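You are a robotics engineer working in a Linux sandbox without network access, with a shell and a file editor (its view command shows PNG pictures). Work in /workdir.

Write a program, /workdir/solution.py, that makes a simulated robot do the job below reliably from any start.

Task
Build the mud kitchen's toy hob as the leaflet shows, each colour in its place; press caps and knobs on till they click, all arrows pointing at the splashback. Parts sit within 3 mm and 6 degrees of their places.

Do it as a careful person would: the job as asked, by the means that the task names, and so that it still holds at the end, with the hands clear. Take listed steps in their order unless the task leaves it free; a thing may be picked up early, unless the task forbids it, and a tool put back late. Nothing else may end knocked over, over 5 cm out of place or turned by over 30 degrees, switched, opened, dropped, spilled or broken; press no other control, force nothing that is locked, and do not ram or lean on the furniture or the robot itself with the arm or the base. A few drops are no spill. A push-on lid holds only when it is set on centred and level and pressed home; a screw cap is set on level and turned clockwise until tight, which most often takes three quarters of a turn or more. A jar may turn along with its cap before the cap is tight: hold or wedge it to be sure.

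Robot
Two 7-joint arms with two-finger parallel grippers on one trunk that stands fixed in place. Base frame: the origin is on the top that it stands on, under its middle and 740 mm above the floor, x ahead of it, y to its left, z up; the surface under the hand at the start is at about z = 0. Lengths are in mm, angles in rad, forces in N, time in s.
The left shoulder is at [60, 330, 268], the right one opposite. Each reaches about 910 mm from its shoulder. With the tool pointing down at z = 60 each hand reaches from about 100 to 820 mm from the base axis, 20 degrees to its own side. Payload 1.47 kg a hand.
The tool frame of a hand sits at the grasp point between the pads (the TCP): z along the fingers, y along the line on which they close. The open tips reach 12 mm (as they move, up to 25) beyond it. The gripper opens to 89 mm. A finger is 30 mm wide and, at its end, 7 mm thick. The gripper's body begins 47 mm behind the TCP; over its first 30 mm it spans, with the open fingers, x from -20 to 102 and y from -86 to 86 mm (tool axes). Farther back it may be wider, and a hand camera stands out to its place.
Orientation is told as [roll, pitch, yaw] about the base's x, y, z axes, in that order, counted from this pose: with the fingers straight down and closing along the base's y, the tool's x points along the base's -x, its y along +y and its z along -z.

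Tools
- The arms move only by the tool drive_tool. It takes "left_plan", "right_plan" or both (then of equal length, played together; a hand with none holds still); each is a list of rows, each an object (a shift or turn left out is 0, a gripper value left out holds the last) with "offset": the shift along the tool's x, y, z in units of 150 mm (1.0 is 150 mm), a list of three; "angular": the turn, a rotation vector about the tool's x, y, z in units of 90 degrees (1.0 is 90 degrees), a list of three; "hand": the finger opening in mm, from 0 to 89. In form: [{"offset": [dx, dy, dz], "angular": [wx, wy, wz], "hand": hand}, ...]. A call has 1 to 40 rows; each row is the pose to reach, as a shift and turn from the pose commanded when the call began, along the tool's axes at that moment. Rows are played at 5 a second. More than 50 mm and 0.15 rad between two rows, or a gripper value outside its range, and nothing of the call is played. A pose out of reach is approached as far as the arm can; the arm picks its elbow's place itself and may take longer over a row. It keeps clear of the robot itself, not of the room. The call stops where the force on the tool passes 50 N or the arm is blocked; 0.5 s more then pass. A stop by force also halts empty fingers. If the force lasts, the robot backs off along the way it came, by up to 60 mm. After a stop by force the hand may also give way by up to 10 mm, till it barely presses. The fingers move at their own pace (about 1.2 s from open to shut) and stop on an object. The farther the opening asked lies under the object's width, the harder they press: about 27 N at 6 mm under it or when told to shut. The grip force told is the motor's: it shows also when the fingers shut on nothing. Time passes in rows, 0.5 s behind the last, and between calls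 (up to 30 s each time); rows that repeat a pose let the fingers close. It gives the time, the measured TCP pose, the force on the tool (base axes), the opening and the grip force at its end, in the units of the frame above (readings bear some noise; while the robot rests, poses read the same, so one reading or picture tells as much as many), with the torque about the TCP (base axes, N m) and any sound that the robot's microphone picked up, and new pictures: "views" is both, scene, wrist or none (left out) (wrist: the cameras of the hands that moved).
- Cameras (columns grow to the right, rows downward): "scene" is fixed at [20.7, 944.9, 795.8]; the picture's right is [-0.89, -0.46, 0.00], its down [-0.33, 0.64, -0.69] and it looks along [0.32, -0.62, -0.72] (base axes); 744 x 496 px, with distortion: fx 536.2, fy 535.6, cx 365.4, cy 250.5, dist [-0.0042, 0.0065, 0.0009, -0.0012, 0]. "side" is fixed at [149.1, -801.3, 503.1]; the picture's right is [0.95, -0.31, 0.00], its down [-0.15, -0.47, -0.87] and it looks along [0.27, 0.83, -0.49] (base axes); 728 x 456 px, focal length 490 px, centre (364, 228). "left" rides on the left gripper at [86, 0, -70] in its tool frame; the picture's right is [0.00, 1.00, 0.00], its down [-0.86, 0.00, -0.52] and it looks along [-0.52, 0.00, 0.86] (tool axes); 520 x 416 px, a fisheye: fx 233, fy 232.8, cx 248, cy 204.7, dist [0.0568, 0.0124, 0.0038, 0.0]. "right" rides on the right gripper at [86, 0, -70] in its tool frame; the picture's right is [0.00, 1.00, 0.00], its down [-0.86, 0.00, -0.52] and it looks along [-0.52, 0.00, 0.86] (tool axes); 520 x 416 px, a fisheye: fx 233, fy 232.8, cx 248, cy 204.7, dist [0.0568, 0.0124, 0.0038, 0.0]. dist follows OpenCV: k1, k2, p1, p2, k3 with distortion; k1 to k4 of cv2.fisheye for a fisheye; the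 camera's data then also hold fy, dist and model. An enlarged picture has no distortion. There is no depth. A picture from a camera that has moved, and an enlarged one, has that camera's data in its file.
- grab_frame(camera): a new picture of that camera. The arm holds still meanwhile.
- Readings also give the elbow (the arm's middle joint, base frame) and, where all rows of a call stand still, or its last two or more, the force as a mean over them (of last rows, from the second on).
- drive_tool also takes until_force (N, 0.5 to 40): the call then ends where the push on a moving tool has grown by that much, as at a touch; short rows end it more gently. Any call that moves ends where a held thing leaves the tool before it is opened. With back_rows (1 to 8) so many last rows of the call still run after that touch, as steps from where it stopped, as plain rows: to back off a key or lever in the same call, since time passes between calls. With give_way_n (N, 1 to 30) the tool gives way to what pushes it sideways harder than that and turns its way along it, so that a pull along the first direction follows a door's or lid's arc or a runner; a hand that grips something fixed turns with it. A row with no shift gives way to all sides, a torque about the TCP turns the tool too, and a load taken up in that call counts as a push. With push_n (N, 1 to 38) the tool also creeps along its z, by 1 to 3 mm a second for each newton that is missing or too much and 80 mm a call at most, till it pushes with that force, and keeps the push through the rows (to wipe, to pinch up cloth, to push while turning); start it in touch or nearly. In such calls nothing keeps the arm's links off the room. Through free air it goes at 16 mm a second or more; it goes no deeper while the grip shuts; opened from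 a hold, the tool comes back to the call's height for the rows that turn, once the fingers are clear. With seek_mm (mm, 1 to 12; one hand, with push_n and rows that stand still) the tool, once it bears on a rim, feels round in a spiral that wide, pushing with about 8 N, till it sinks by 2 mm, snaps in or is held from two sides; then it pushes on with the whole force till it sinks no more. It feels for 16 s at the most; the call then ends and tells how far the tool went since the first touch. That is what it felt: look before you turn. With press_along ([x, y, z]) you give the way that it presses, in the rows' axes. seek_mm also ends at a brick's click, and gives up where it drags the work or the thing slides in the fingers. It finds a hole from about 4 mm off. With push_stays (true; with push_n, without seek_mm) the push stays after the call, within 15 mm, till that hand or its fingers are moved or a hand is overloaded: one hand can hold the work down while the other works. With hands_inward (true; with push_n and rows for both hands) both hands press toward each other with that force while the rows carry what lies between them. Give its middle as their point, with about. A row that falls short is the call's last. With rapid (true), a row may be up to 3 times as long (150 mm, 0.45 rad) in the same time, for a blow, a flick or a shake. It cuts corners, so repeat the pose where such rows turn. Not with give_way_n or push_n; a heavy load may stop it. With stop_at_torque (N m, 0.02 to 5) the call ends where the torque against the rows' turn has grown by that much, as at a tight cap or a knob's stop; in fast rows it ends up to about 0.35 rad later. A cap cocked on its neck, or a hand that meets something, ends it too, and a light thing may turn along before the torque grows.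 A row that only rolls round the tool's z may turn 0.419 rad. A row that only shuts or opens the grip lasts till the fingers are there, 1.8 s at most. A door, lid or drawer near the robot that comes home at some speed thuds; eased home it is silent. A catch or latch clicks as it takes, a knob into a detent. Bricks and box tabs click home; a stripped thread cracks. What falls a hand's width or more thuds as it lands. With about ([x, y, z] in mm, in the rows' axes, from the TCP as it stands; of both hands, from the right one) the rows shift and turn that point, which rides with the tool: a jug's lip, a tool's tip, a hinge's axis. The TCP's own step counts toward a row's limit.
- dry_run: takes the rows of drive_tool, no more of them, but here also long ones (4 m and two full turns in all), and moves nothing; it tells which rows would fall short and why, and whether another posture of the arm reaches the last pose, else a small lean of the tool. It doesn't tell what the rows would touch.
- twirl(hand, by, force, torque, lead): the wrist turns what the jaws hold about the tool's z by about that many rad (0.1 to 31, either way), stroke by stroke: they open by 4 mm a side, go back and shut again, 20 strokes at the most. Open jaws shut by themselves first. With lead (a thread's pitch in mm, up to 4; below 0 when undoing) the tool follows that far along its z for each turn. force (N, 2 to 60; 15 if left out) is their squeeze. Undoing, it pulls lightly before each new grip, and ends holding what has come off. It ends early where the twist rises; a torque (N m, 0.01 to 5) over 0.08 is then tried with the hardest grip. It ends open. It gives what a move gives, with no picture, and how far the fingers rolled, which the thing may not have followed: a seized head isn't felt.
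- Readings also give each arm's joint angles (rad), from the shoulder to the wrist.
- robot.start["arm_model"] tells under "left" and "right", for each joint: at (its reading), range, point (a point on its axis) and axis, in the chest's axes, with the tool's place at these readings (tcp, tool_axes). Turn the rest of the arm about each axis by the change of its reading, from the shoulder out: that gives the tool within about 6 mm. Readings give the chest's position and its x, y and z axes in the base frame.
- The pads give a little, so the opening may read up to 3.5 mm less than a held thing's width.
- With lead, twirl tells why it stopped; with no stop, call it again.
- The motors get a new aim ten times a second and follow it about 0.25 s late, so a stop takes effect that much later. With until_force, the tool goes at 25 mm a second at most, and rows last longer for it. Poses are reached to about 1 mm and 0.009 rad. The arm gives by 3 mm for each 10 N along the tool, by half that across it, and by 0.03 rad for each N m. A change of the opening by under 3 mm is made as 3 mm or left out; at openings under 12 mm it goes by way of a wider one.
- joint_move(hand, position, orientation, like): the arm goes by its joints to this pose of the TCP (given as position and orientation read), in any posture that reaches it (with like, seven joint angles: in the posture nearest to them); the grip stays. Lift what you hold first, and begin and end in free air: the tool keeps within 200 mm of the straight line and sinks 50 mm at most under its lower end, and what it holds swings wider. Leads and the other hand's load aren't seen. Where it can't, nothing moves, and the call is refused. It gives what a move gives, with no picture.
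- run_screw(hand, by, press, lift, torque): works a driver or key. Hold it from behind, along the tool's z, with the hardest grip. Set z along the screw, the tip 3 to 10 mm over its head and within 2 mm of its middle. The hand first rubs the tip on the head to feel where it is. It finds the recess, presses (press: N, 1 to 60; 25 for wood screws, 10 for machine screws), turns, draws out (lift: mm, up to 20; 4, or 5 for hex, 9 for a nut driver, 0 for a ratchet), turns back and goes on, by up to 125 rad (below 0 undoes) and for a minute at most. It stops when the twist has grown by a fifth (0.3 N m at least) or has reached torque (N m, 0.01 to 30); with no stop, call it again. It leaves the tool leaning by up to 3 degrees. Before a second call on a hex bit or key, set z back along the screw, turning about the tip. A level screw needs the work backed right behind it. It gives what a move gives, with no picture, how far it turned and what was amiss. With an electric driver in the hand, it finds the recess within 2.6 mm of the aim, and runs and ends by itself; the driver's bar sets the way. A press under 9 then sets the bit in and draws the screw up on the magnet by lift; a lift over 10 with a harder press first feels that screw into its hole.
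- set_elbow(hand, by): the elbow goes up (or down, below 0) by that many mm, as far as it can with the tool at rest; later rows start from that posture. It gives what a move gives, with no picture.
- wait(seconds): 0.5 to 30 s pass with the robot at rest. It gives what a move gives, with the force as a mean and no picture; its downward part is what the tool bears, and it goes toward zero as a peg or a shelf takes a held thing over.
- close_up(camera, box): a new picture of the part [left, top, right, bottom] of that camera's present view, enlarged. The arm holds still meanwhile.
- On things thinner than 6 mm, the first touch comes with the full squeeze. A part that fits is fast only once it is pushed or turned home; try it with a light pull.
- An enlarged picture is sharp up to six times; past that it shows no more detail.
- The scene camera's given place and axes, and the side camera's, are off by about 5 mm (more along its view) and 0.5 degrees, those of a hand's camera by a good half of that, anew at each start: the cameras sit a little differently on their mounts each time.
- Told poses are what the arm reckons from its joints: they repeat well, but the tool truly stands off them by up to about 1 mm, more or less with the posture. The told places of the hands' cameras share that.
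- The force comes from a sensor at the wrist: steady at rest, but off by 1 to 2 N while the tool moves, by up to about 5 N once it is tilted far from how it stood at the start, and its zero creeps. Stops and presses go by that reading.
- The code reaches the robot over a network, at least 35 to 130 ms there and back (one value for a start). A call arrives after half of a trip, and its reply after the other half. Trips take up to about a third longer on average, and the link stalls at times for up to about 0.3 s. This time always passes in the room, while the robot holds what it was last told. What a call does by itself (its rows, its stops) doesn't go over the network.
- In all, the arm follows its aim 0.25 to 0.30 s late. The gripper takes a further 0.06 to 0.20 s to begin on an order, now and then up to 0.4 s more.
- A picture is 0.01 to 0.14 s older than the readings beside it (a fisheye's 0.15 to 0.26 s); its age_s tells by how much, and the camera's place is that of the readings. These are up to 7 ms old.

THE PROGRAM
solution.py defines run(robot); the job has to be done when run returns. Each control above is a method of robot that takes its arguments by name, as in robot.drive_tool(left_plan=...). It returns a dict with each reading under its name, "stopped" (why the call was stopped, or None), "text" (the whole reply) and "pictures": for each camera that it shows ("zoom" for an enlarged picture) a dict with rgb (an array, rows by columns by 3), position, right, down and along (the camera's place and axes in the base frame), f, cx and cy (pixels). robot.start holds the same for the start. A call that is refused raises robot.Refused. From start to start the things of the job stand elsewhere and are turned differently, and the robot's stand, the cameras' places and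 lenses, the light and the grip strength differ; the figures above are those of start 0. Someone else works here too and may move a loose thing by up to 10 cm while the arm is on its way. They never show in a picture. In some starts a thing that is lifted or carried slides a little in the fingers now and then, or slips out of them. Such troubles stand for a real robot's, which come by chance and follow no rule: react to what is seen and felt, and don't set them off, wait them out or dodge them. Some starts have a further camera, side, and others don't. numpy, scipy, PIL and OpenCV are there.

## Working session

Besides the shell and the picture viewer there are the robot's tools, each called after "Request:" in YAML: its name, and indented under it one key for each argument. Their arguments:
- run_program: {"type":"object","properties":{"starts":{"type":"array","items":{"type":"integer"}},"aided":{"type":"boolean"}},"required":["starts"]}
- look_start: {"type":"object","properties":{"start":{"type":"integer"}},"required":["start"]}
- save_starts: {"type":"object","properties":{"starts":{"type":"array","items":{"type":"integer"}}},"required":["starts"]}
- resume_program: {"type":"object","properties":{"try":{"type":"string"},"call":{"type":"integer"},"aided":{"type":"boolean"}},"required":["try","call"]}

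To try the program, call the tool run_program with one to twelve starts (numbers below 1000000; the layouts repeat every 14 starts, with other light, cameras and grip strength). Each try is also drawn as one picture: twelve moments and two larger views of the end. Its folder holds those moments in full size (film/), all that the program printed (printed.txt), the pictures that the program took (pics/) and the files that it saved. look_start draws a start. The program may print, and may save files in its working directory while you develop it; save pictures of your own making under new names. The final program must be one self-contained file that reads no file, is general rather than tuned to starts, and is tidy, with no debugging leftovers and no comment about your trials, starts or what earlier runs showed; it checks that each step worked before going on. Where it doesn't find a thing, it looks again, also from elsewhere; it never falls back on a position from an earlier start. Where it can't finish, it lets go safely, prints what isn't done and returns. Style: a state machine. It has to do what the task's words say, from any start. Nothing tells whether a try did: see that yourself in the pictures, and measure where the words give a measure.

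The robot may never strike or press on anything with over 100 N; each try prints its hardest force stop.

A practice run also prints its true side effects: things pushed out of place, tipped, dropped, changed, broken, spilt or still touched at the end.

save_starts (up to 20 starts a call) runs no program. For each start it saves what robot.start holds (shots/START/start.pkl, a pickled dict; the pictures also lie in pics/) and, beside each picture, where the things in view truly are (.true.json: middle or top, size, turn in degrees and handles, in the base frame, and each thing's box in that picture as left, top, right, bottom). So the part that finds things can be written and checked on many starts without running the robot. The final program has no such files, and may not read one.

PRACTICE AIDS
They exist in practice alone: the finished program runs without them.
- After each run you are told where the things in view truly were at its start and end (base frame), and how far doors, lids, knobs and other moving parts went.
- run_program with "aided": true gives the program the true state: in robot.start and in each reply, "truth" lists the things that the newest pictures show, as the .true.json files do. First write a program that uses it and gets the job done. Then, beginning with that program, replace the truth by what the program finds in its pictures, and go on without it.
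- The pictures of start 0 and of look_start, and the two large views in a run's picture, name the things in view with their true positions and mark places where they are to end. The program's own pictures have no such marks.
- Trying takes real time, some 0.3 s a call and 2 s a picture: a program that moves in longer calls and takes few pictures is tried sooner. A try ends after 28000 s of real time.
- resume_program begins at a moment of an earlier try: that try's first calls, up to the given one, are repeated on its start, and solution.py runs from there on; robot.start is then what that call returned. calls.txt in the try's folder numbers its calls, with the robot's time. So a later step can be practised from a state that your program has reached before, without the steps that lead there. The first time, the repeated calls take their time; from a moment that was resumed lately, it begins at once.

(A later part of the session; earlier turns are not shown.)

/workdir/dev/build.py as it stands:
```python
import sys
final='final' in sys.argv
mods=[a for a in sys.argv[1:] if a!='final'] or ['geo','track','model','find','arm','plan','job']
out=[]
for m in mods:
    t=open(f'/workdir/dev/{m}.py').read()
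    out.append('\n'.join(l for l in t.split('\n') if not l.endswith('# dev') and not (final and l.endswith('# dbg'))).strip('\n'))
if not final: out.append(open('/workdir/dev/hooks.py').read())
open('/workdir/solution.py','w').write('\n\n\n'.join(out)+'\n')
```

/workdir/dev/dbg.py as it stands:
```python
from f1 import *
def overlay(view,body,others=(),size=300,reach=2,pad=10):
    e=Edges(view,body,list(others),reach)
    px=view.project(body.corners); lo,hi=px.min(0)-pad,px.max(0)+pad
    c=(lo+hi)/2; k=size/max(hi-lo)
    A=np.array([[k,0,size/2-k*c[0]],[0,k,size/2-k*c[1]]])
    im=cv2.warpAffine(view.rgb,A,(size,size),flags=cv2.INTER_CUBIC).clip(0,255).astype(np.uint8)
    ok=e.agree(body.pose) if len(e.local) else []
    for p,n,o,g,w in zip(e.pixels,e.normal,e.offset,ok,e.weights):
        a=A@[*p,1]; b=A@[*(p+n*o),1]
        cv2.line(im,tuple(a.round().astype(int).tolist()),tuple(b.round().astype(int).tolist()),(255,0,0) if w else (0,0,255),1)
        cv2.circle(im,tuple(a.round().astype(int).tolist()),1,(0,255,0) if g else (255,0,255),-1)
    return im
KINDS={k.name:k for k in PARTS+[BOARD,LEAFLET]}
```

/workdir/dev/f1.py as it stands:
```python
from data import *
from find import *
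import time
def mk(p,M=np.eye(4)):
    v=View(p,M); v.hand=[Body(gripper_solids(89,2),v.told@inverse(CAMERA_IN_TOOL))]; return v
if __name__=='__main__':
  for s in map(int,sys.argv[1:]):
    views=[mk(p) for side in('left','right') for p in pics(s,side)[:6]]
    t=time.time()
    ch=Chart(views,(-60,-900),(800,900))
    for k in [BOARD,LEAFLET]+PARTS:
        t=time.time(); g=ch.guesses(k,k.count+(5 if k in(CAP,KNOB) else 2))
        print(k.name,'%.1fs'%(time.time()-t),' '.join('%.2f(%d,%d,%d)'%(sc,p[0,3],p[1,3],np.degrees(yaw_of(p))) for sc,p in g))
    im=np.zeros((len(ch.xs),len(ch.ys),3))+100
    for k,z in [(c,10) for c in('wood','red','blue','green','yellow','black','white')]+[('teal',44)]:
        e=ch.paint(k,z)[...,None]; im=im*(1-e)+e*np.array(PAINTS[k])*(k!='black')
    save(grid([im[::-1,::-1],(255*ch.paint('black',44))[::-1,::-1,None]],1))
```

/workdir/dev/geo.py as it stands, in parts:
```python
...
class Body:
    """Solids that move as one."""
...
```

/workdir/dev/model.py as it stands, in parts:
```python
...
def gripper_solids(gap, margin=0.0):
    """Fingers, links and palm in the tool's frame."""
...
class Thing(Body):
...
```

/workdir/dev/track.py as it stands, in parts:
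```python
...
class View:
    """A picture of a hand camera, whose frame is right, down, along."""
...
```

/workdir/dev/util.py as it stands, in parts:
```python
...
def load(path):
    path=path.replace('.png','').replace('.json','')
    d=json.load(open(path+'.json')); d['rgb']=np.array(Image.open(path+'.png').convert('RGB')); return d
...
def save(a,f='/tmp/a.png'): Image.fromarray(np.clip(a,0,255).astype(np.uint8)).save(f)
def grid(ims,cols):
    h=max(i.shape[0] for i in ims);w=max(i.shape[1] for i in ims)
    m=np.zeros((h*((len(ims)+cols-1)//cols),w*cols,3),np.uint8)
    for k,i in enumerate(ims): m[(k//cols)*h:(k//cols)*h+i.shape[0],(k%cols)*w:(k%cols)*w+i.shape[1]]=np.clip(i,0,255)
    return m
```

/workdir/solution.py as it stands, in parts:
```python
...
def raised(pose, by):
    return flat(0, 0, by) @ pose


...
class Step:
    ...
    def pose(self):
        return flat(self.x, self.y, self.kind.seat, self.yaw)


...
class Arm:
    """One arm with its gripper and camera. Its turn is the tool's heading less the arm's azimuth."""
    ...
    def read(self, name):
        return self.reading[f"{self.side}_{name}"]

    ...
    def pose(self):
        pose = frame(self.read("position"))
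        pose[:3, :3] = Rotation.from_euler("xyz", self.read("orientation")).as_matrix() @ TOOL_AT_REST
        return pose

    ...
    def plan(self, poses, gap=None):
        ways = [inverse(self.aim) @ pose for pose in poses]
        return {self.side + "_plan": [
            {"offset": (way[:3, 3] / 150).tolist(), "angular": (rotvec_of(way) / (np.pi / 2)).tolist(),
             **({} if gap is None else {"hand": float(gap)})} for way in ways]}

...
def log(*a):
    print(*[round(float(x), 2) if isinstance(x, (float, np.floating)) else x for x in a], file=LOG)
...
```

Request:
run_program:
  starts: [0]

```text
start 0: the program ran to its end; ended at 757 s after 479 calls; force stops 0; side effects: none; picture: runs/011_start0/film.png
truly, at the start (base frame, mm): toy hob board middle [398.0, 143.0, 33.0], turned -89.0 degrees; red burner ring middle [515.0, -74.0, 7.0], turned -99.0 degrees; blue burner ring middle [587.0, 360.0, 7.0], turned 123.0 degrees; yellow burner ring middle [316.0, 686.0, 7.0], turned 176.0 degrees; green burner ring middle [258.0, -141.0, 7.0], turned 122.0 degrees; black pan support middle [450.0, 485.0, 24.0], turned -91.0 degrees; black pan support middle [403.0, -193.0, 24.0], turned -91.0 degrees; white knob panel middle [391.0, 583.0, 6.0], turned 1.0 degrees; red knob collar middle [195.0, -345.0, 4.0], turned -157.0 degrees; blue knob collar middle [92.0, 432.0, 4.0], turned 141.0 degrees; yellow knob collar middle [225.0, 445.0, 4.0], turned 143.0 degrees; green knob collar middle [123.0, -59.0, 4.0], turned 145.0 degrees; teal splashback middle [454.0, -337.0, 41.0], turned 17.0 degrees; black burner cap middle [208.0, 237.0, 7.0], turned -101.0 degrees; black burner cap middle [209.0, 42.0, 7.0], turned -87.0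 degrees; black burner cap middle [310.0, -57.0, 7.0], turned -96.0 degrees
truly, at the end (base frame, mm): toy hob board middle [398.0, 143.0, 33.0], turned -89.0 degrees; red burner ring middle [365.0, 220.0, 41.0], turned -64.0 degrees; blue burner ring middle [457.0, 224.0, 41.0], turned 105.0 degrees; yellow burner ring middle [461.0, 67.0, 41.0], turned 93.0 degrees; green burner ring middle [369.0, 65.0, 41.0], turned 126.0 degrees; black pan support middle [411.0, 221.0, 49.0], turned 92.0 degrees; black pan support middle [415.0, 66.0, 49.0], turned -89.0 degrees; white knob panel middle [285.0, 141.0, 40.0], turned -89.0 degrees; red knob collar middle [283.0, 248.0, 50.0], turned 20.0 degrees; blue knob collar middle [283.0, 177.0, 50.0], turned 64.0 degrees; yellow knob collar middle [286.0, 104.0, 50.0], turned 113.0 degrees; green knob collar middle [288.0, 32.0, 50.0], turned -157.0 degrees; teal splashback middle [527.0, 146.0, 55.0], turned 92.0 degrees; black burner cap middle [365.0, 221.0, 56.0], turned -49.0 degrees; black burner cap middle [461.0, 67.0, 54.0], turned -62.0 degrees; black burner cap middle [369.0, 65.0, 54.0], turned -51.0 degrees
```

```bash
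cd /workdir; grep -E "^#####|^plan|^look|^in hand|^above|^touch|^press|^check|short|sound|click" runs/011_start0/log.txt | cut -c1-170 | awk '/^##### cap/{p=1} p' | grep -v "^above\|^look 0.9"
```

```text
##### cap (207.8 236.4 0.0|0.0 0.0 14.1)
plan right lean -0.0 turns -61.31 0.46 0.97 108.37
look 0.73 (208.4 236.4 0.0|0.0 0.0 14.1) (0.5 -0.2 0.0|0.0 0.0 -0.0)
in hand 0.95 (-0.1 -1.1 0.5|-0.1 0.9 -0.0)
touch 47.64 (0.1 -0.1 0.6|0.2 0.1 0.2)
press 47.34 a turn about the tool's z of: [3.491, -3.491] chest position: [0.1, 0.0, 268.1] chest axes: [[1.0, 0.0, 0.0001], [0.0, 1.0, 0.0], [-0.0001, 0.0, 1.0]]
press 46.23 about the tool's z of: [3.491, -3.491] chest position: [0.1, 0.0, 268.1] chest axes: [[1.0, 0.0, 0.0001], [0.0, 1.0, 0.0001], [-0.0001, -0.0001, 1.0]]
press 44.13 about the tool's z of: [3.491, -3.491] chest position: [0.1, 0.0, 268.1] chest axes: [[1.0, 0.0, 0.0001], [0.0, 1.0, 0.0001], [-0.0001, -0.0001, 1.0]]
check 0.85 (-0.5 -0.4 0.2|0.1 -0.0 60.2)
##### cap (342.4 381.6 0.0|0.0 0.0 -6.9)
plan left lean -0.0 turns 22.72 -3.45 0.62 103.37
in hand 0.86 (-0.9 -0.4 0.2|0.1 0.7 -0.0)
touch 48.81 (0.3 0.4 1.8|-0.1 0.0 0.4)
press 48.31 about the tool's z of: [2.967, -3.142] chest position: [0.1, 0.0, 268.1] chest axes: [[1.0, 0.0, 0.0001], [0.0, 1.0, 0.0001], [-0.0001, -0.0001, 1.0]]
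press 44.7 about the tool's z of: [2.967, -3.142] chest position: [0.1, 0.0, 268.1] chest axes: [[1.0, 0.0, 0.0001], [0.0, 1.0, 0.0001], [-0.0001, -0.0001, 1.0]]
press 44.51 about the tool's z of: [2.967, -3.142] chest position: [0.0, 0.0, 268.1] chest axes: [[1.0, 0.0, 0.0003], [0.0, 1.0, 0.0001], [-0.0003, -0.0001, 1.0]]
check 0.9 (0.0 -0.0 1.0|-0.1 0.5 -59.7)
##### cap (208.6 42.0 0.0|0.0 0.0 3.2)
plan right lean -0.0 turns -55.04 -3.38 0.67 108.37
look 0.87 (209.6 41.9 0.0|0.0 0.0 3.2) (1.0 -0.2 0.0|0.0 0.0 0.0)
in hand 0.88 (-0.6 -0.4 0.4|-0.1 0.7 -0.0)
touch 47.74 (0.3 -0.2 0.7|-0.2 -0.1 0.3)
press 47.54 a turn about the tool's z of: [3.665, -3.665] chest position: [0.1, 0.0, 268.1] chest axes: [[1.0, 0.0, 0.0001], [0.0, 1.0, 0.0], [-0.0001, 0.0, 1.0]]
press 46.44 a turn about the tool's z of: [3.665, -3.665] chest position: [0.1, 0.0, 268.1] chest axes: [[1.0, 0.0, 0.0002], [0.0, 1.0, 0.0], [-0.0002, 0.0, 1.0]]
press 44.15  the tool's z of: [3.665, -3.665] chest position: [0.1, 0.0, 268.1] chest axes: [[1.0, 0.0, 0.0002], [0.0, 1.0, 0.0], [-0.0002, 0.0, 1.0]] heard: snap
check 0.97 (-0.2 -0.1 0.2|0.1 -0.6 30.3)
##### cap (309.5 -56.4 0.0|0.0 0.0 -0.7)
plan left lean -0.0 turns -33.51 2.11 0.63 108.37
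look 0.61 (310.0 -56.4 0.0|0.0 0.0 -0.7) (0.5 -0.0 0.0|0.0 0.0 0.0)
in hand 0.83 (0.8 0.5 0.0|0.2 1.1 0.0)
touch 47.86 (-0.2 -0.1 0.9|0.3 0.2 -0.1)
press 47.57 a turn about the tool's z of: [2.967, -2.967] chest position: [0.1, 0.0, 268.1] chest axes: [[1.0, 0.0, 0.0001], [0.0, 1.0, 0.0], [-0.0001, 0.0, 1.0]]
press 44.68  the tool's z of: [2.967, -2.967] chest position: [0.1, 0.0, 268.1] chest axes: [[1.0, 0.0, 0.0001], [0.0, 1.0, 0.0], [-0.0001, 0.0, 1.0]] heard: snap
press 44.57 a turn about the tool's z of: [3.142, -2.967] chest position: [0.0, 0.0, 268.1] chest axes: [[1.0, 0.0, 0.0002], [0.0, 1.0, 0.0], [-0.0002, 0.0, 1.0]]
check 0.88 (-0.4 -0.2 0.0|0.2 0.3 50.0)
##### pan support (451.7 484.7 0.0|0.0 0.0 88.8)
plan left lean -0.0 turns 67.22 -71.57 1.53 138.89
in hand 0.95 (-2.2 1.0 -0.7|0.2 0.0 0.3)
touch 24.5 (-0.0 -0.0 4.5|0.0 0.0 0.3)
check 0.94 (-0.5 -0.2 4.5|0.1 -0.0 -179.8)
##### pan support (402.7 -192.5 0.0|0.0 0.0 89.1)
plan right lean -0.0 turns 67.24 43.21 1.49 140.89
in hand 0.97 (-0.4 -1.6 -0.2|-0.1 -0.0 -0.1)
touch 24.49 (0.5 -0.6 4.5|-0.4 -0.0 -0.1)
check 0.95 (-0.1 0.3 4.4|-0.0 0.1 -0.2)
##### splashback (453.7 -337.1 6.0|0.0 0.0 17.2)
plan right lean -0.0 turns 18.18 45.85 1.95 147.97
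in hand 0.91 (-0.0 -0.3 -0.5|0.0 0.9 -0.1)
touch 20.51 (0.3 -0.3 6.5|0.1 0.1 0.1)
check 0.98 (-0.9 -0.1 5.9|0.1 0.3 0.1)
##### knob panel (393.0 582.8 0.0|0.0 0.0 1.0)
plan left lean -0.0 turns -36.21 -48.39 1.1 109.0
in hand 0.96 (-1.4 0.0 0.5|0.1 -0.1 0.1)
touch 34.17 (-0.3 -0.8 0.2|0.0 -0.0 -0.1)
check 0.95 (-0.0 -0.2 0.3|-0.0 0.1 -180.0)
##### red collar (194.3 -344.8 0.0|0.0 0.0 -5.2)
   #301 dry left hand would fall short: row 13, 14, 15, 16, 17, 18, 19, 20, 21, 22, 23 (row 13: the arm would meet the other arm; short by 11.0 mm and 0.035 rad; 
   #302 dry left hand would fall short: row 11, 12, 13, 14, 15 (row 11: the arm would meet the other arm; short by 45.0 mm and 0.087 rad; another posture of the a
   #303 dry left hand would fall short: row 13, 14, 15, 16, 17, 18, 19, 20, 21, 22, 23, 24 (row 13: the arm would meet the other arm; short by 11.0 mm and 0.035 r
   #304 dry left hand would fall short: row 11, 12, 13, 14, 15 (row 11: the arm would meet the other arm; short by 45.0 mm and 0.087 rad; another posture of the a
   #305 dry left hand would fall short: row 13, 14, 15, 16, 17, 18, 19, 20, 21, 22, 23 (row 13: the arm would meet the other arm; short by 11.0 mm and 0.035 rad; 
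   #306 dry left hand would fall short: row 10, 11, 12, 13, 14 (row 10: the arm would meet the other arm; short by 45.0 mm and 0.087 rad; another posture of the a
   #307 dry left hand would fall short: row 11, 12, 13, 14, 15 (row 11: the arm would meet the other arm; short by 45.0 mm and 0.087 rad; another posture of the a
   #308 dry left hand would fall short: row 10, 11, 12, 13, 14 (row 10: the arm would meet the other arm; short by 45.0 mm and 0.087 rad; another posture of the a
   #309 dry left hand would fall short: row 10, 11, 12, 13, 14 (row 10: the arm would meet the other arm; short by 45.0 mm and 0.087 rad; another posture of the a
   #314 dry right hand would fall short: row 29, 30, 31, 32 (row 29: joint 1 at its end (1 is at the shoulder); short by 17.0 mm and 0.035 rad; another posture of
   #315 dry right hand would fall short: row 30, 31, 32, 33 (row 30: joint 1 at its end (1 is at the shoulder); short by 17.0 mm and 0.035 rad; another posture of
   #316 dry right hand would fall short: row 30, 31, 32 (row 30: the arm would meet the robot's body; short by 11.0 mm and 0.768 rad; another posture of the arm r
plan right lean 12.0 turns 1.02 102.53 2.97 111.72
in hand 0.95 (0.5 -0.8 1.8|0.1 0.2 0.0)
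touch 47.84 (0.4 -0.4 1.8|0.2 0.0 0.1)
check 0.94 (0.6 0.1 0.7|0.2 0.3 170.1)
##### blue collar (93.0 431.8 0.0|0.0 0.0 2.2)
       right hand out of reach, approached as far as the arm can: row 5 (row 5: the arm would meet the other arm; short by 4.0 mm and 0.0 rad)
plan left lean 24.0 turns 0.1 25.69 3.19 113.15
in hand 0.97 (0.0 0.2 1.1|0.1 -0.4 0.0)
touch 46.88 (-0.3 0.1 0.9|-0.1 0.1 -0.1)
check 0.8 (-0.5 0.3 0.7|-0.9 0.4 -80.1)
##### yellow collar (226.0 444.9 0.0|0.0 0.0 -5.3)
plan left lean -0.0 turns 0.02 46.18 1.47 109.13
look 0.86 (226.0 445.9 0.0|0.0 0.0 -5.3) (-0.1 0.9 0.0|0.0 0.0 -0.0)
in hand 0.95 (-0.3 0.5 0.4|0.2 0.5 -0.0)
touch 46.47 (0.7 0.0 0.5|0.0 0.1 -0.2)
check 0.8 (-0.7 0.0 0.8|-0.9 0.9 -40.1)
##### green collar (122.1 -59.4 0.0|0.0 0.0 2.2)
plan left lean -0.0 turns 23.15 53.85 0.9 109.13
in hand 0.95 (1.6 0.8 0.9|0.0 0.4 -0.0)
touch 48.77 (0.6 -0.3 2.8|0.0 -0.0 -0.1)
check 0.78 (-0.8 -1.2 0.8|1.3 0.7 59.8)
##### knob (320.4 463.8 0.0|0.0 0.0 146.4)
plan left lean -0.0 turns 109.21 11.46 1.0 110.77
in hand 0.95 (0.6 1.1 0.2|-0.1 0.4 1.9)
touch 62.9 (-0.1 -0.6 8.9|0.2 -0.1 0.1)
press 59.3  allow a turn about the tool's z of: [4.014, -3.316] chest position: [0.1, 0.0, 268.1] chest axes: [[1.0, 0.0, 0.0], [0.0, 1.0, 0.0], [0.0, 0.0, 1.0]]
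press 56.2  allow a turn about the tool's z of: [4.014, -3.316] chest position: [0.1, 0.0, 268.1] chest axes: [[1.0, 0.0, 0.0], [0.0, 1.0, 0.0], [0.0, 0.0, 1.0]]
press 54.5 ol's z of: [4.014, -3.316] chest position: [0.1, 0.0, 268.1] chest axes: [[1.0, 0.0, 0.0001], [0.0, 1.0, 0.0001], [-0.0001, -0.0001, 1.0]] heard: snap
check 0.9 (1.1 -0.5 3.7|0.5 0.5 10.1)
##### knob (268.3 355.2 0.0|0.0 0.0 -89.6)
plan left lean -0.0 turns -96.48 35.55 1.42 124.17
look 0.85 (267.8 355.7 0.0|0.0 0.0 -91.7) (-0.5 -0.5 0.0|0.0 0.0 -2.1)
in hand 0.94 (1.1 0.6 0.4|-0.0 0.6 -0.2)
touch 56.08 (-0.3 -0.8 2.1|-0.3 0.1 -0.0)
press 55.28 a turn about the tool's z of: [4.538, -3.142] chest position: [0.1, 0.0, 268.1] chest axes: [[1.0, 0.0, 0.0001], [0.0, 1.0, 0.0], [-0.0001, 0.0, 1.0]]
press 52.99 about the tool's z of: [4.538, -3.142] chest position: [0.1, 0.0, 268.1] chest axes: [[1.0, 0.0, 0.0001], [0.0, 1.0, 0.0001], [-0.0001, -0.0001, 1.0]]
press 51.78 ol's z of: [4.538, -3.142] chest position: [0.1, 0.0, 268.1] chest axes: [[1.0, 0.0, 0.0002], [0.0, 1.0, 0.0001], [-0.0002, -0.0001, 1.0]] heard: snap
check 0.86 (0.8 -0.2 2.9|0.3 1.0 0.2)
##### knob (210.4 -63.1 0.0|0.0 0.0 -115.6)
plan left lean -0.0 turns -46.55 46.2 0.77 110.77
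in hand 0.96 (1.6 1.0 -0.1|-0.1 0.4 0.1)
touch 56.12 (-0.1 -0.5 2.1|0.2 0.2 0.1)
press 55.82 a turn about the tool's z of: [4.712, -2.967] chest position: [0.1, 0.0, 268.1] chest axes: [[1.0, 0.0, 0.0001], [0.0, 1.0, 0.0], [-0.0001, 0.0, 1.0]]
press 52.72 a turn about the tool's z of: [4.014, -2.967] chest position: [0.1, 0.0, 268.1] chest axes: [[1.0, 0.0, 0.0001], [0.0, 1.0, 0.0], [-0.0001, 0.0, 1.0]]
press 51.61 ol's z of: [4.014, -2.967] chest position: [0.1, 0.0, 268.1] chest axes: [[1.0, 0.0, 0.0002], [0.0, 1.0, 0.0001], [-0.0002, -0.0001, 1.0]] heard: snap
check 0.88 (0.9 -0.2 3.7|0.1 1.0 -0.2)
##### knob (145.6 -183.0 0.0|0.0 0.0 -55.2)
plan left lean -0.0 turns 25.37 53.77 0.75 110.77
look 0.89 (146.5 -182.7 0.0|0.0 0.0 -57.3) (0.3 0.9 0.0|0.0 0.0 -2.2)
in hand 0.92 (0.7 0.2 0.2|-0.1 0.6 0.2)
touch 56.89 (-0.5 -0.4 2.9|0.1 0.1 0.3)
press 56.59 a turn about the tool's z of: [4.014, -2.094] chest position: [0.1, 0.0, 268.1] chest axes: [[1.0, 0.0, 0.0001], [0.0, 1.0, 0.0], [-0.0001, 0.0, 1.0]]
press 53.49 a turn about the tool's z of: [4.014, -2.094] chest position: [0.1, 0.0, 268.1] chest axes: [[1.0, 0.0, 0.0001], [0.0, 1.0, 0.0], [-0.0001, 0.0, 1.0]]
press 52.09  the tool's z of: [4.014, -2.094] chest position: [0.1, 0.0, 268.1] chest axes: [[1.0, 0.0, 0.0002], [0.0, 1.0, 0.0], [-0.0002, 0.0, 1.0]] heard: snap
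check 0.77 (1.7 -0.2 4.2|-0.1 1.1 0.4)
```

View /workdir/runs/011_start0/film.png

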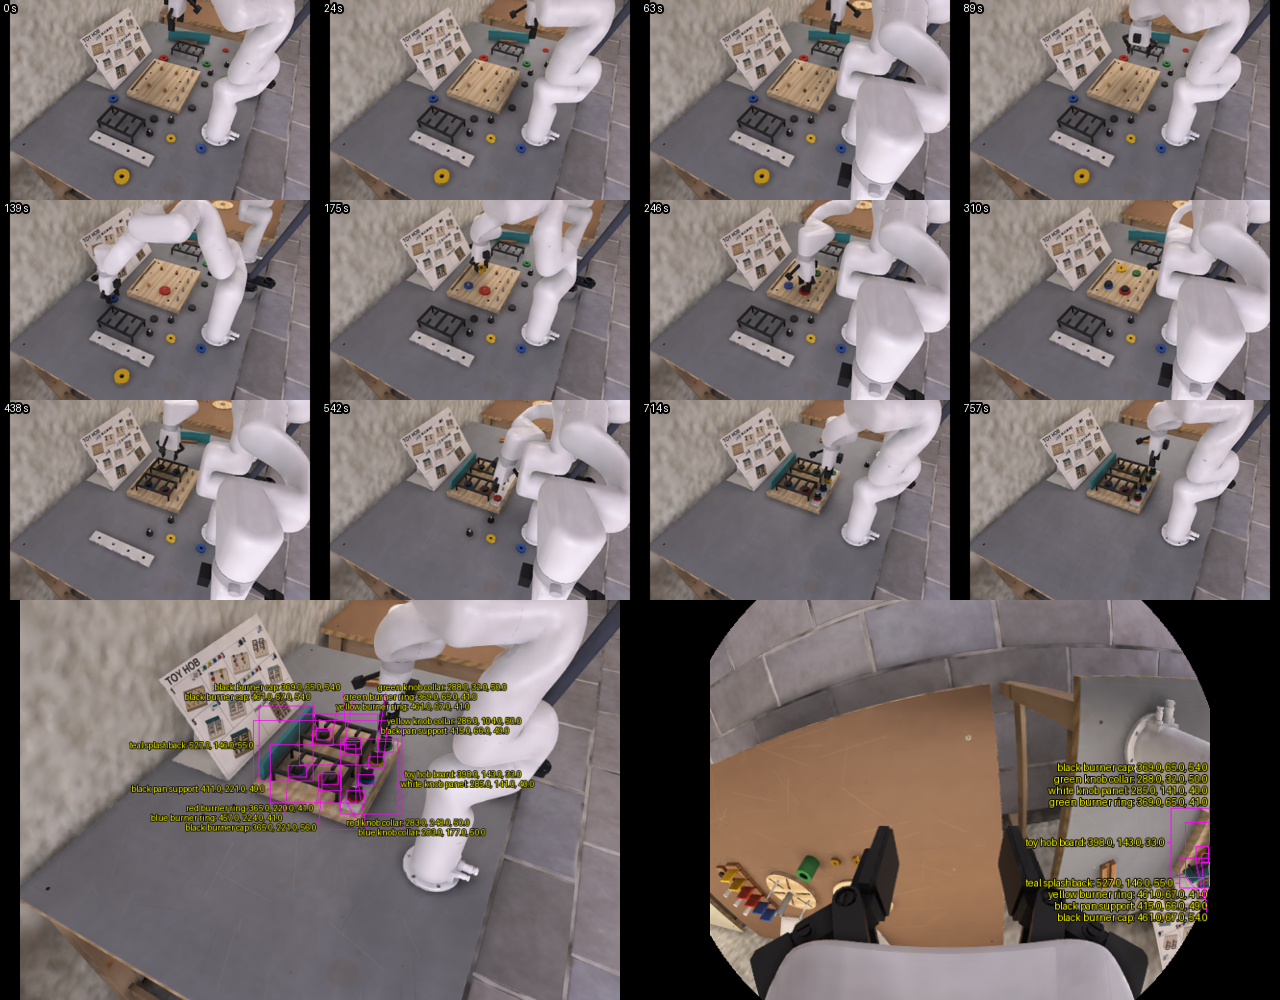

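```bash
cd /workdir; awk '/^##### (cap|knob \()/{p=1;print} /^##### (pan|red|blue|yel|gre)/{p=0} p&&/^above/{q=1} /^check/{if(p)print;q=0} q&&/^   #/' runs/011_start0/log.txt | sed 's/J \[[^]]*\]//; s/stopped in row/STOP/; s/(left hand).*//; s/(right hand).*//; s/t[0-9]*\/[0-9]* drive//' | grep -v " n[34] " | cut -c1-150
```

```text
##### cap (207.8 236.4 0.0|0.0 0.0 14.1)
   #140  r n11 {'until_force': 8} [364.9, 221.4, 75.1] F [-0.3, 0.3, 0.2] g 37.7 24.0  STOP 9 
   #141  r n6 {'until_force': 30} [364.9, 221.8, 74.8] F [0.0, -0.5, 4.5] g 37.7 24.1   
   #142  r n6 {'until_force': 30} [365.6, 222.2, 73.7] F [-1.0, -2.8, 9.3] g 37.7 23.8   
   #143  r n5 {'until_force': 30} [365.8, 222.8, 71.6] F [-0.8, -2.2, 10.6] g 37.7 24.0   
   #144  r n1  [365.8, 222.8, 71.6] F [-0.1, -0.8, 8.1] g 37.7 24.0   
   #145  r n1  [365.6, 222.7, 71.7] F [-0.4, 0.4, 0.2] g 49.6 0.0   
check 0.85 (-0.5 -0.4 0.2|0.1 -0.0 60.2)
##### cap (342.4 381.6 0.0|0.0 0.0 -6.9)
   #165  l n11 {'until_force': 8} [458.5, 222.6, 75.9] F [0.1, 0.2, 0.5] g 38.0 25.4  STOP 7 
   #166  l n5 {'until_force': 30} [458.7, 222.4, 75.4] F [-3.8, 0.7, 9.0] g 38.0 25.1   
   #167  l n6 {'until_force': 30} [459.7, 221.8, 71.8] F [-1.9, -0.8, 7.8] g 37.7 24.5   
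   #168  l n6 {'until_force': 30} [459.9, 221.6, 71.6] F [-6.1, 0.7, 17.0] g 37.1 23.8   
   #169  l n1  [459.9, 221.5, 71.6] F [-5.5, 0.6, 16.3] g 37.1 24.7   
   #170  l n1  [459.8, 221.6, 71.7] F [0.3, 0.1, 0.1] g 49.6 0.0   
check 0.9 (0.0 -0.0 1.0|-0.1 0.5 -59.7)
##### cap (208.6 42.0 0.0|0.0 0.0 3.2)
   #191  r n11 {'until_force': 8} [460.7, 66.9, 75.4] F [-0.4, 0.1, 0.4] g 37.1 22.9  STOP 9 
   #192  r n6 {'until_force': 30} [461.0, 67.2, 75.2] F [-0.9, -0.6, 5.1] g 37.1 23.1   
   #193  r n5 {'until_force': 30} [461.2, 67.5, 74.1] F [-2.8, -2.7, 10.4] g 37.1 23.6   
   #194  r n6 {'until_force': 30} [461.8, 67.7, 71.8] F [-4.1, -4.0, 13.0] g 37.1 22.7   {'heard': 'snap'}
   #195  r n1  [461.8, 67.7, 71.8] F [-3.5, -3.1, 10.7] g 37.1 22.8   
   #196  r n1  [461.8, 67.6, 71.7] F [-0.1, 0.2, 0.2] g 50.5 0.1   
check 0.97 (-0.2 -0.1 0.2|0.1 -0.6 30.3)
##### cap (309.5 -56.4 0.0|0.0 0.0 -0.7)
   #217  l n11 {'until_force': 8} [368.2, 64.9, 75.0] F [0.6, 0.2, 0.2] g 37.7 25.0  STOP 8 
   #218  l n5 {'until_force': 30} [368.6, 64.6, 74.7] F [-1.3, 0.5, 6.0] g 37.7 24.5   
   #219  l n5 {'until_force': 30} [368.9, 64.2, 71.8] F [-2.9, 0.9, 10.1] g 37.1 24.7   {'heard': 'snap'}
   #220  l n5 {'until_force': 30} [369.0, 64.1, 71.7] F [-6.2, 3.3, 18.4] g 37.1 23.9   
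   #221  l n1  [369.0, 64.1, 71.7] F [-6.0, 3.3, 18.5] g 37.1 24.5   
   #222  l n1  [368.9, 64.2, 71.6] F [0.3, 0.1, 0.1] g 49.6 0.0   
check 0.88 (-0.4 -0.2 0.0|0.2 0.3 50.0)
##### knob (320.4 463.8 0.0|0.0 0.0 146.4)
   #404  l n11 {'until_force': 8} [282.5, 248.2, 90.2] F [0.3, -0.9, 0.1] g 28.7 22.7  STOP 5 
   #405  l n6 {'until_force': 30} [282.4, 248.2, 86.6] F [0.5, -0.7, 0.4] g 28.7 22.6   
   #406  l n6 {'until_force': 30} [282.5, 248.1, 83.5] F [-0.2, -0.7, 2.9] g 28.7 22.6   
   #407  l n6 {'until_force': 30} [282.3, 247.9, 81.8] F [-3.7, -0.3, 9.7] g 28.7 22.8   {'heard': 'snap'}
   #408  l n1  [282.1, 248.1, 81.7] F [-0.1, -2.8, 3.1] g 28.7 22.7   
   #409  l n1  [281.7, 248.3, 80.9] F [0.6, -0.5, 0.5] g 42.0 0.0   
check 0.9 (1.1 -0.5 3.7|0.5 0.5 10.1)
##### knob (268.3 355.2 0.0|0.0 0.0 -89.6)
   #426  l n12 {'until_force': 8} [283.0, 176.8, 83.4] F [0.5, -0.5, 0.3] g 30.7 26.4  STOP 8 
   #427  l n6 {'until_force': 30} [283.3, 176.5, 82.6] F [-5.4, -2.6, 8.0] g 30.7 27.0   
   #428  l n6 {'until_force': 30} [284.6, 176.5, 80.3] F [-3.6, 1.1, 11.0] g 30.7 26.6   
   #429  l n5 {'until_force': 30} [285.0, 176.4, 79.1] F [-7.5, 0.7, 20.3] g 30.7 26.7   {'heard': 'snap'}
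   #430  l n1  [285.0, 176.4, 79.1] F [-4.6, 1.1, 13.5] g 30.7 26.7   
   #431  l n1  [285.0, 176.5, 79.0] F [0.4, -0.3, 0.5] g 42.0 0.0   
check 0.86 (0.8 -0.2 2.9|0.3 1.0 0.2)
##### knob (210.4 -63.1 0.0|0.0 0.0 -115.6)
   #448  l n11 {'until_force': 8} [284.5, 103.9, 83.5] F [0.4, -0.2, 1.4] g 30.7 26.3  STOP 8 
   #449  l n6 {'until_force': 30} [284.6, 103.9, 83.2] F [-3.0, 3.0, 10.8] g 30.7 26.9   
   #450  l n6 {'until_force': 30} [285.6, 103.9, 80.1] F [-2.4, 2.0, 11.6] g 30.7 27.1   
   #451  l n6 {'until_force': 30} [285.3, 104.2, 79.0] F [-7.0, 7.7, 22.1] g 30.7 26.8   {'heard': 'snap'}
   #452  l n1  [285.3, 104.1, 79.0] F [-5.7, 6.7, 19.6] g 30.7 26.9   
   #453  l n1  [285.2, 104.3, 78.9] F [0.4, -0.3, 0.3] g 42.0 0.1   
check 0.88 (0.9 -0.2 3.7|0.1 1.0 -0.2)
##### knob (145.6 -183.0 0.0|0.0 0.0 -55.2)
   #470  l n12 {'until_force': 8} [287.3, 31.8, 83.8] F [0.4, 0.0, 1.5] g 30.7 27.1  STOP 8 
   #471  l n6 {'until_force': 30} [287.3, 31.8, 83.5] F [-2.3, 3.6, 10.4] g 30.7 26.9   
   #472  l n5 {'until_force': 30} [287.9, 31.8, 80.4] F [-2.1, 3.8, 11.3] g 30.7 26.7   
   #473  l n5 {'until_force': 30} [288.0, 31.8, 79.0] F [-4.0, 5.0, 16.4] g 30.7 26.7   {'heard': 'snap'}
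   #474  l n1  [288.0, 31.8, 79.0] F [-3.8, 5.1, 16.3] g 30.7 27.1   
   #475  l n1  [288.0, 31.9, 78.9] F [0.3, -0.2, 0.6] g 42.0 0.0   
check 0.77 (1.7 -0.2 4.2|-0.1 1.1 0.4)
```

```bash
cd /workdir; sed -n '137,141p' runs/011_start0/calls.txt; cat > dev/e3.py <<'E'
def run(robot):
    a=Arm(robot,'right')
    def st(tag,pic=False):
        r=a.reading; z=''
        log(tag,'aim %.1f'%a.aim[2,3],r['right_position'],r['right_contact_force'],r.get('heard',''),(r['stopped'] or '')[:20])
    def drive(dz,n,**o):
        ps=[raised(a.aim,dz*k/n) for k in range(1,n+1)]
        a.reading=robot.drive_tool(**a.plan(ps),**o); a.aim=a.pose if a.reading['stopped'] else ps[-1]
    drive(-25,12,until_force=5); st('touch')
    for k in range(22):
        drive(-1,1); st('down')
        if a.read('contact_force')[2]>38: break
    for k in range(24):
        drive(1.5,1); st('up')
        if a.pose[2,3]>80: break
    drive(-8,4,until_force=5); st('touch')
    a.reading=robot.drive_tool(**a.plan([a.aim]*10),push_n=36); st('push_n'); log(a.reading['text'][:600])
    a.aim=a.pose
    for k in range(5):
        drive(1,1); st('up')
E
cp solution.py /tmp/sol_keep.py; python3 dev/build.py geo track model find arm plan e3; sed -i '/^_run = run/,/_run(Spy/d' solution.py
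```

```text
137 232.9 s grab_frame
138 233.0 s close_up
139 234.4 s drive_tool
140 236.7 s drive_tool
141 238.5 s drive_tool
```

Request:
resume_program:
  try: "011_start0"
  call: 139

```text
start 0: the program ran to its end; ended at 278 s after 48 calls; force stops 0; side effects: hob red ring is still touched; hob cap0 is still touched; picture: runs/012_start0/film.png
truly, at the start (base frame, mm): toy hob board middle [398.0, 143.0, 33.0], turned -89.0 degrees; red burner ring middle [515.0, -74.0, 7.0], turned -99.0 degrees; blue burner ring middle [587.0, 360.0, 7.0], turned 123.0 degrees; yellow burner ring middle [316.0, 686.0, 7.0], turned 176.0 degrees; green burner ring middle [258.0, -141.0, 7.0], turned 122.0 degrees; black pan support middle [450.0, 485.0, 24.0], turned -91.0 degrees; black pan support middle [403.0, -193.0, 24.0], turned -91.0 degrees; white knob panel middle [391.0, 583.0, 6.0], turned 1.0 degrees; red knob collar middle [195.0, -345.0, 4.0], turned -157.0 degrees; blue knob collar middle [92.0, 432.0, 4.0], turned 141.0 degrees; yellow knob collar middle [225.0, 445.0, 4.0], turned 143.0 degrees; green knob collar middle [123.0, -59.0, 4.0], turned 145.0 degrees; teal splashback middle [454.0, -337.0, 41.0], turned 17.0 degrees; black burner cap middle [208.0, 237.0, 7.0], turned -101.0 degrees; black burner cap middle [209.0, 42.0, 7.0], turned -87.0 degrees; black burner cap middle [310.0, -57.0, 7.0], turned -96.0 degrees
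truly, at the end (base frame, mm): toy hob board middle [397.0, 143.0, 33.0], turned -88.0 degrees; red burner ring middle [364.0, 220.0, 40.0], turned -64.0 degrees; blue burner ring middle [456.0, 223.0, 41.0], turned 105.0 degrees; yellow burner ring middle [461.0, 67.0, 41.0], turned 93.0 degrees; green burner ring middle [369.0, 65.0, 41.0], turned 126.0 degrees; black pan support middle [450.0, 485.0, 24.0], turned -91.0 degrees; black pan support middle [403.0, -193.0, 24.0], turned -91.0 degrees; white knob panel middle [391.0, 583.0, 6.0], turned 1.0 degrees; red knob collar middle [195.0, -345.0, 4.0], turned -157.0 degrees; blue knob collar middle [92.0, 432.0, 4.0], turned 141.0 degrees; yellow knob collar middle [225.0, 445.0, 4.0], turned 143.0 degrees; green knob collar middle [123.0, -59.0, 4.0], turned 145.0 degrees; teal splashback middle [454.0, -337.0, 41.0], turned 17.0 degrees; black burner cap middle [364.0, 220.0, 55.0], turned -43.0 degrees; black burner cap middle [209.0, 42.0, 7.0], turned -87.0 degrees; black burner cap middle [310.0, -57.0, 7.0], turned -96.0 degrees
```

```bash
cd /workdir; grep -v "^left\|^right_\|^chest\|^$" runs/012_start0/log.txt | cut -c1-400
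```

```text
touch aim 75.6 [365.0, 221.4, 75.6] [-0.4, 0.2, 1.1]  stopped in row 9 (ri
down aim 74.6 [365.1, 221.4, 75.6] [-0.8, -0.3, 2.5]  
down aim 73.6 [365.2, 221.5, 75.5] [-1.1, -1.1, 4.4]  
down aim 72.6 [365.2, 221.5, 75.5] [-1.5, -2.4, 6.2]  
down aim 71.6 [365.2, 221.5, 75.5] [-2.2, -3.4, 7.7]  
down aim 70.6 [365.3, 221.6, 75.2] [-2.4, -3.7, 8.9]  
down aim 69.6 [365.5, 221.8, 74.5] [-2.1, -3.4, 9.1]  
down aim 68.6 [365.5, 221.9, 74.2] [-1.1, -2.7, 9.1]  
down aim 67.6 [365.5, 222.2, 73.7] [-1.1, -2.6, 9.2]  
down aim 66.6 [365.8, 222.7, 72.2] [-0.8, -2.5, 8.8]  
down aim 65.6 [365.8, 222.8, 71.8] [-0.5, -1.9, 8.4]  
down aim 64.6 [365.9, 223.0, 71.5] [-1.3, -3.3, 11.1]  
down aim 63.6 [365.9, 223.0, 71.6] [-0.7, -2.0, 11.9]  
down aim 62.6 [365.9, 223.0, 71.5] [-1.3, -2.6, 13.3]  
down aim 61.6 [366.0, 223.0, 71.5] [-1.8, -3.5, 14.9]  
down aim 60.6 [366.0, 223.1, 71.5] [-2.2, -4.2, 16.6]  
down aim 59.6 [366.0, 223.1, 71.5] [-2.6, -5.0, 18.0]  
down aim 58.6 [366.1, 223.2, 71.5] [-2.8, -5.7, 19.6]  
down aim 57.6 [366.2, 223.4, 71.5] [-3.1, -6.6, 21.4]  
down aim 56.6 [366.3, 223.7, 71.7] [-3.4, -6.9, 22.6]  
down aim 55.6 [366.4, 223.9, 71.7] [-4.3, -8.8, 24.8]  
down aim 54.6 [366.4, 223.9, 71.7] [-4.6, -9.7, 26.4]  
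down aim 53.6 [366.4, 223.9, 71.6] [-5.2, -10.6, 28.2]  
up aim 55.1 [366.4, 223.9, 71.7] [-4.3, -8.7, 25.0]  
up aim 56.6 [366.4, 223.9, 71.7] [-3.7, -8.0, 23.1]  
up aim 58.1 [366.4, 223.9, 71.7] [-2.9, -6.2, 20.1]  
up aim 59.6 [366.4, 223.9, 71.7] [-2.4, -5.1, 18.3]  
up aim 61.1 [366.4, 223.9, 71.7] [-1.2, -3.0, 15.0]  
up aim 62.6 [366.4, 223.9, 71.8] [-1.0, -2.4, 13.4]  
up aim 64.1 [366.4, 223.9, 71.8] [-0.5, -1.4, 12.0]  
up aim 65.6 [366.3, 223.9, 71.8] [0.3, 0.3, 8.7]  
up aim 67.1 [366.3, 223.9, 71.8] [0.7, 0.9, 7.0]  
up aim 68.6 [366.1, 223.4, 71.8] [1.5, 2.3, 3.7]  
up aim 70.1 [366.1, 223.2, 71.8] [2.0, 3.5, 1.9]  
up aim 71.6 [366.1, 223.0, 72.1] [2.3, 4.6, -0.8]  
up aim 73.1 [365.5, 222.7, 72.3] [1.8, 3.4, -1.5]  
up aim 74.6 [365.1, 222.2, 73.3] [2.1, 3.2, -1.6]  
up aim 76.1 [365.0, 222.1, 75.2] [2.4, 3.4, -2.1]  
up aim 77.6 [365.0, 222.3, 75.8] [2.5, 4.1, -2.4]  
up aim 79.1 [364.1, 221.3, 78.5] [-0.2, 0.0, 0.2]  
up aim 80.6 [364.3, 221.9, 81.0] [-0.2, 0.3, 0.1]  
touch aim 72.6 [365.1, 222.2, 72.9] [1.9, 2.1, -0.3]  
push_n aim 72.6 [365.6, 223.1, 71.4] [-8.1, -15.8, 35.1]  
time: 273.7
up aim 72.4 [365.6, 223.1, 71.4] [-8.0, -15.8, 35.2]  
up aim 73.4 [365.6, 223.2, 71.4] [-7.9, -15.2, 33.7]  
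up aim 74.4 [365.7, 223.2, 71.4] [-7.4, -14.2, 32.2]  
up aim 75.4 [365.7, 223.2, 71.4] [-6.9, -13.5, 30.5]  
up aim 76.4 [365.7, 223.2, 71.4] [-6.5, -12.4, 28.6]  
```

```bash
cd /workdir/dev; cat > rep.py <<'E'
from dbg import *
import pickle
class Run:
    def __init__(s,name):
        s.dir=glob.glob(f'/workdir/runs/{name}*')[0]; s.fits=pickle.load(open(s.dir+'/fits.pkl','rb'))
        s.files=[f for f in sorted(glob.glob(s.dir+'/pics/*.png'),key=lambda f:int(os.path.basename(f).split('_')[0])) if not os.path.basename(f).startswith('000')]
    def views(s,f):
        out=[]
        for n,pose,tool,gap in f['views']:
            v=View(load(s.files[n-1])); v.pose=pose; v.hand=[Body(gripper_solids(gap,1.5),tool)]; out.append(v)
        return out
    def get(s,f,key='pose'):
        return Thing(KINDS[f['kind']],f[key]),s.views(f),[Thing(KINDS[n],p) for n,p in f['others']]
    def sel(s,kind,who): return [f for f in s.fits if kind in f['kind'] and f['who']==who]
E
python3 - <<'E'
from rep import *
r=Run('011'); ims=[]
for kind,who in (('cap','release'),('cap','line_up'),('knob','release'),('knob','line_up')):
    for f in [f for f in r.sel(kind,who) if f['kind']==kind][:3:2]:
        t,vs,o=r.get(f); ims.append(overlay(vs[-1],t,o,size=480,reach=1.5))
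save(grid(ims,4))
E
```

```text
(no output)
```

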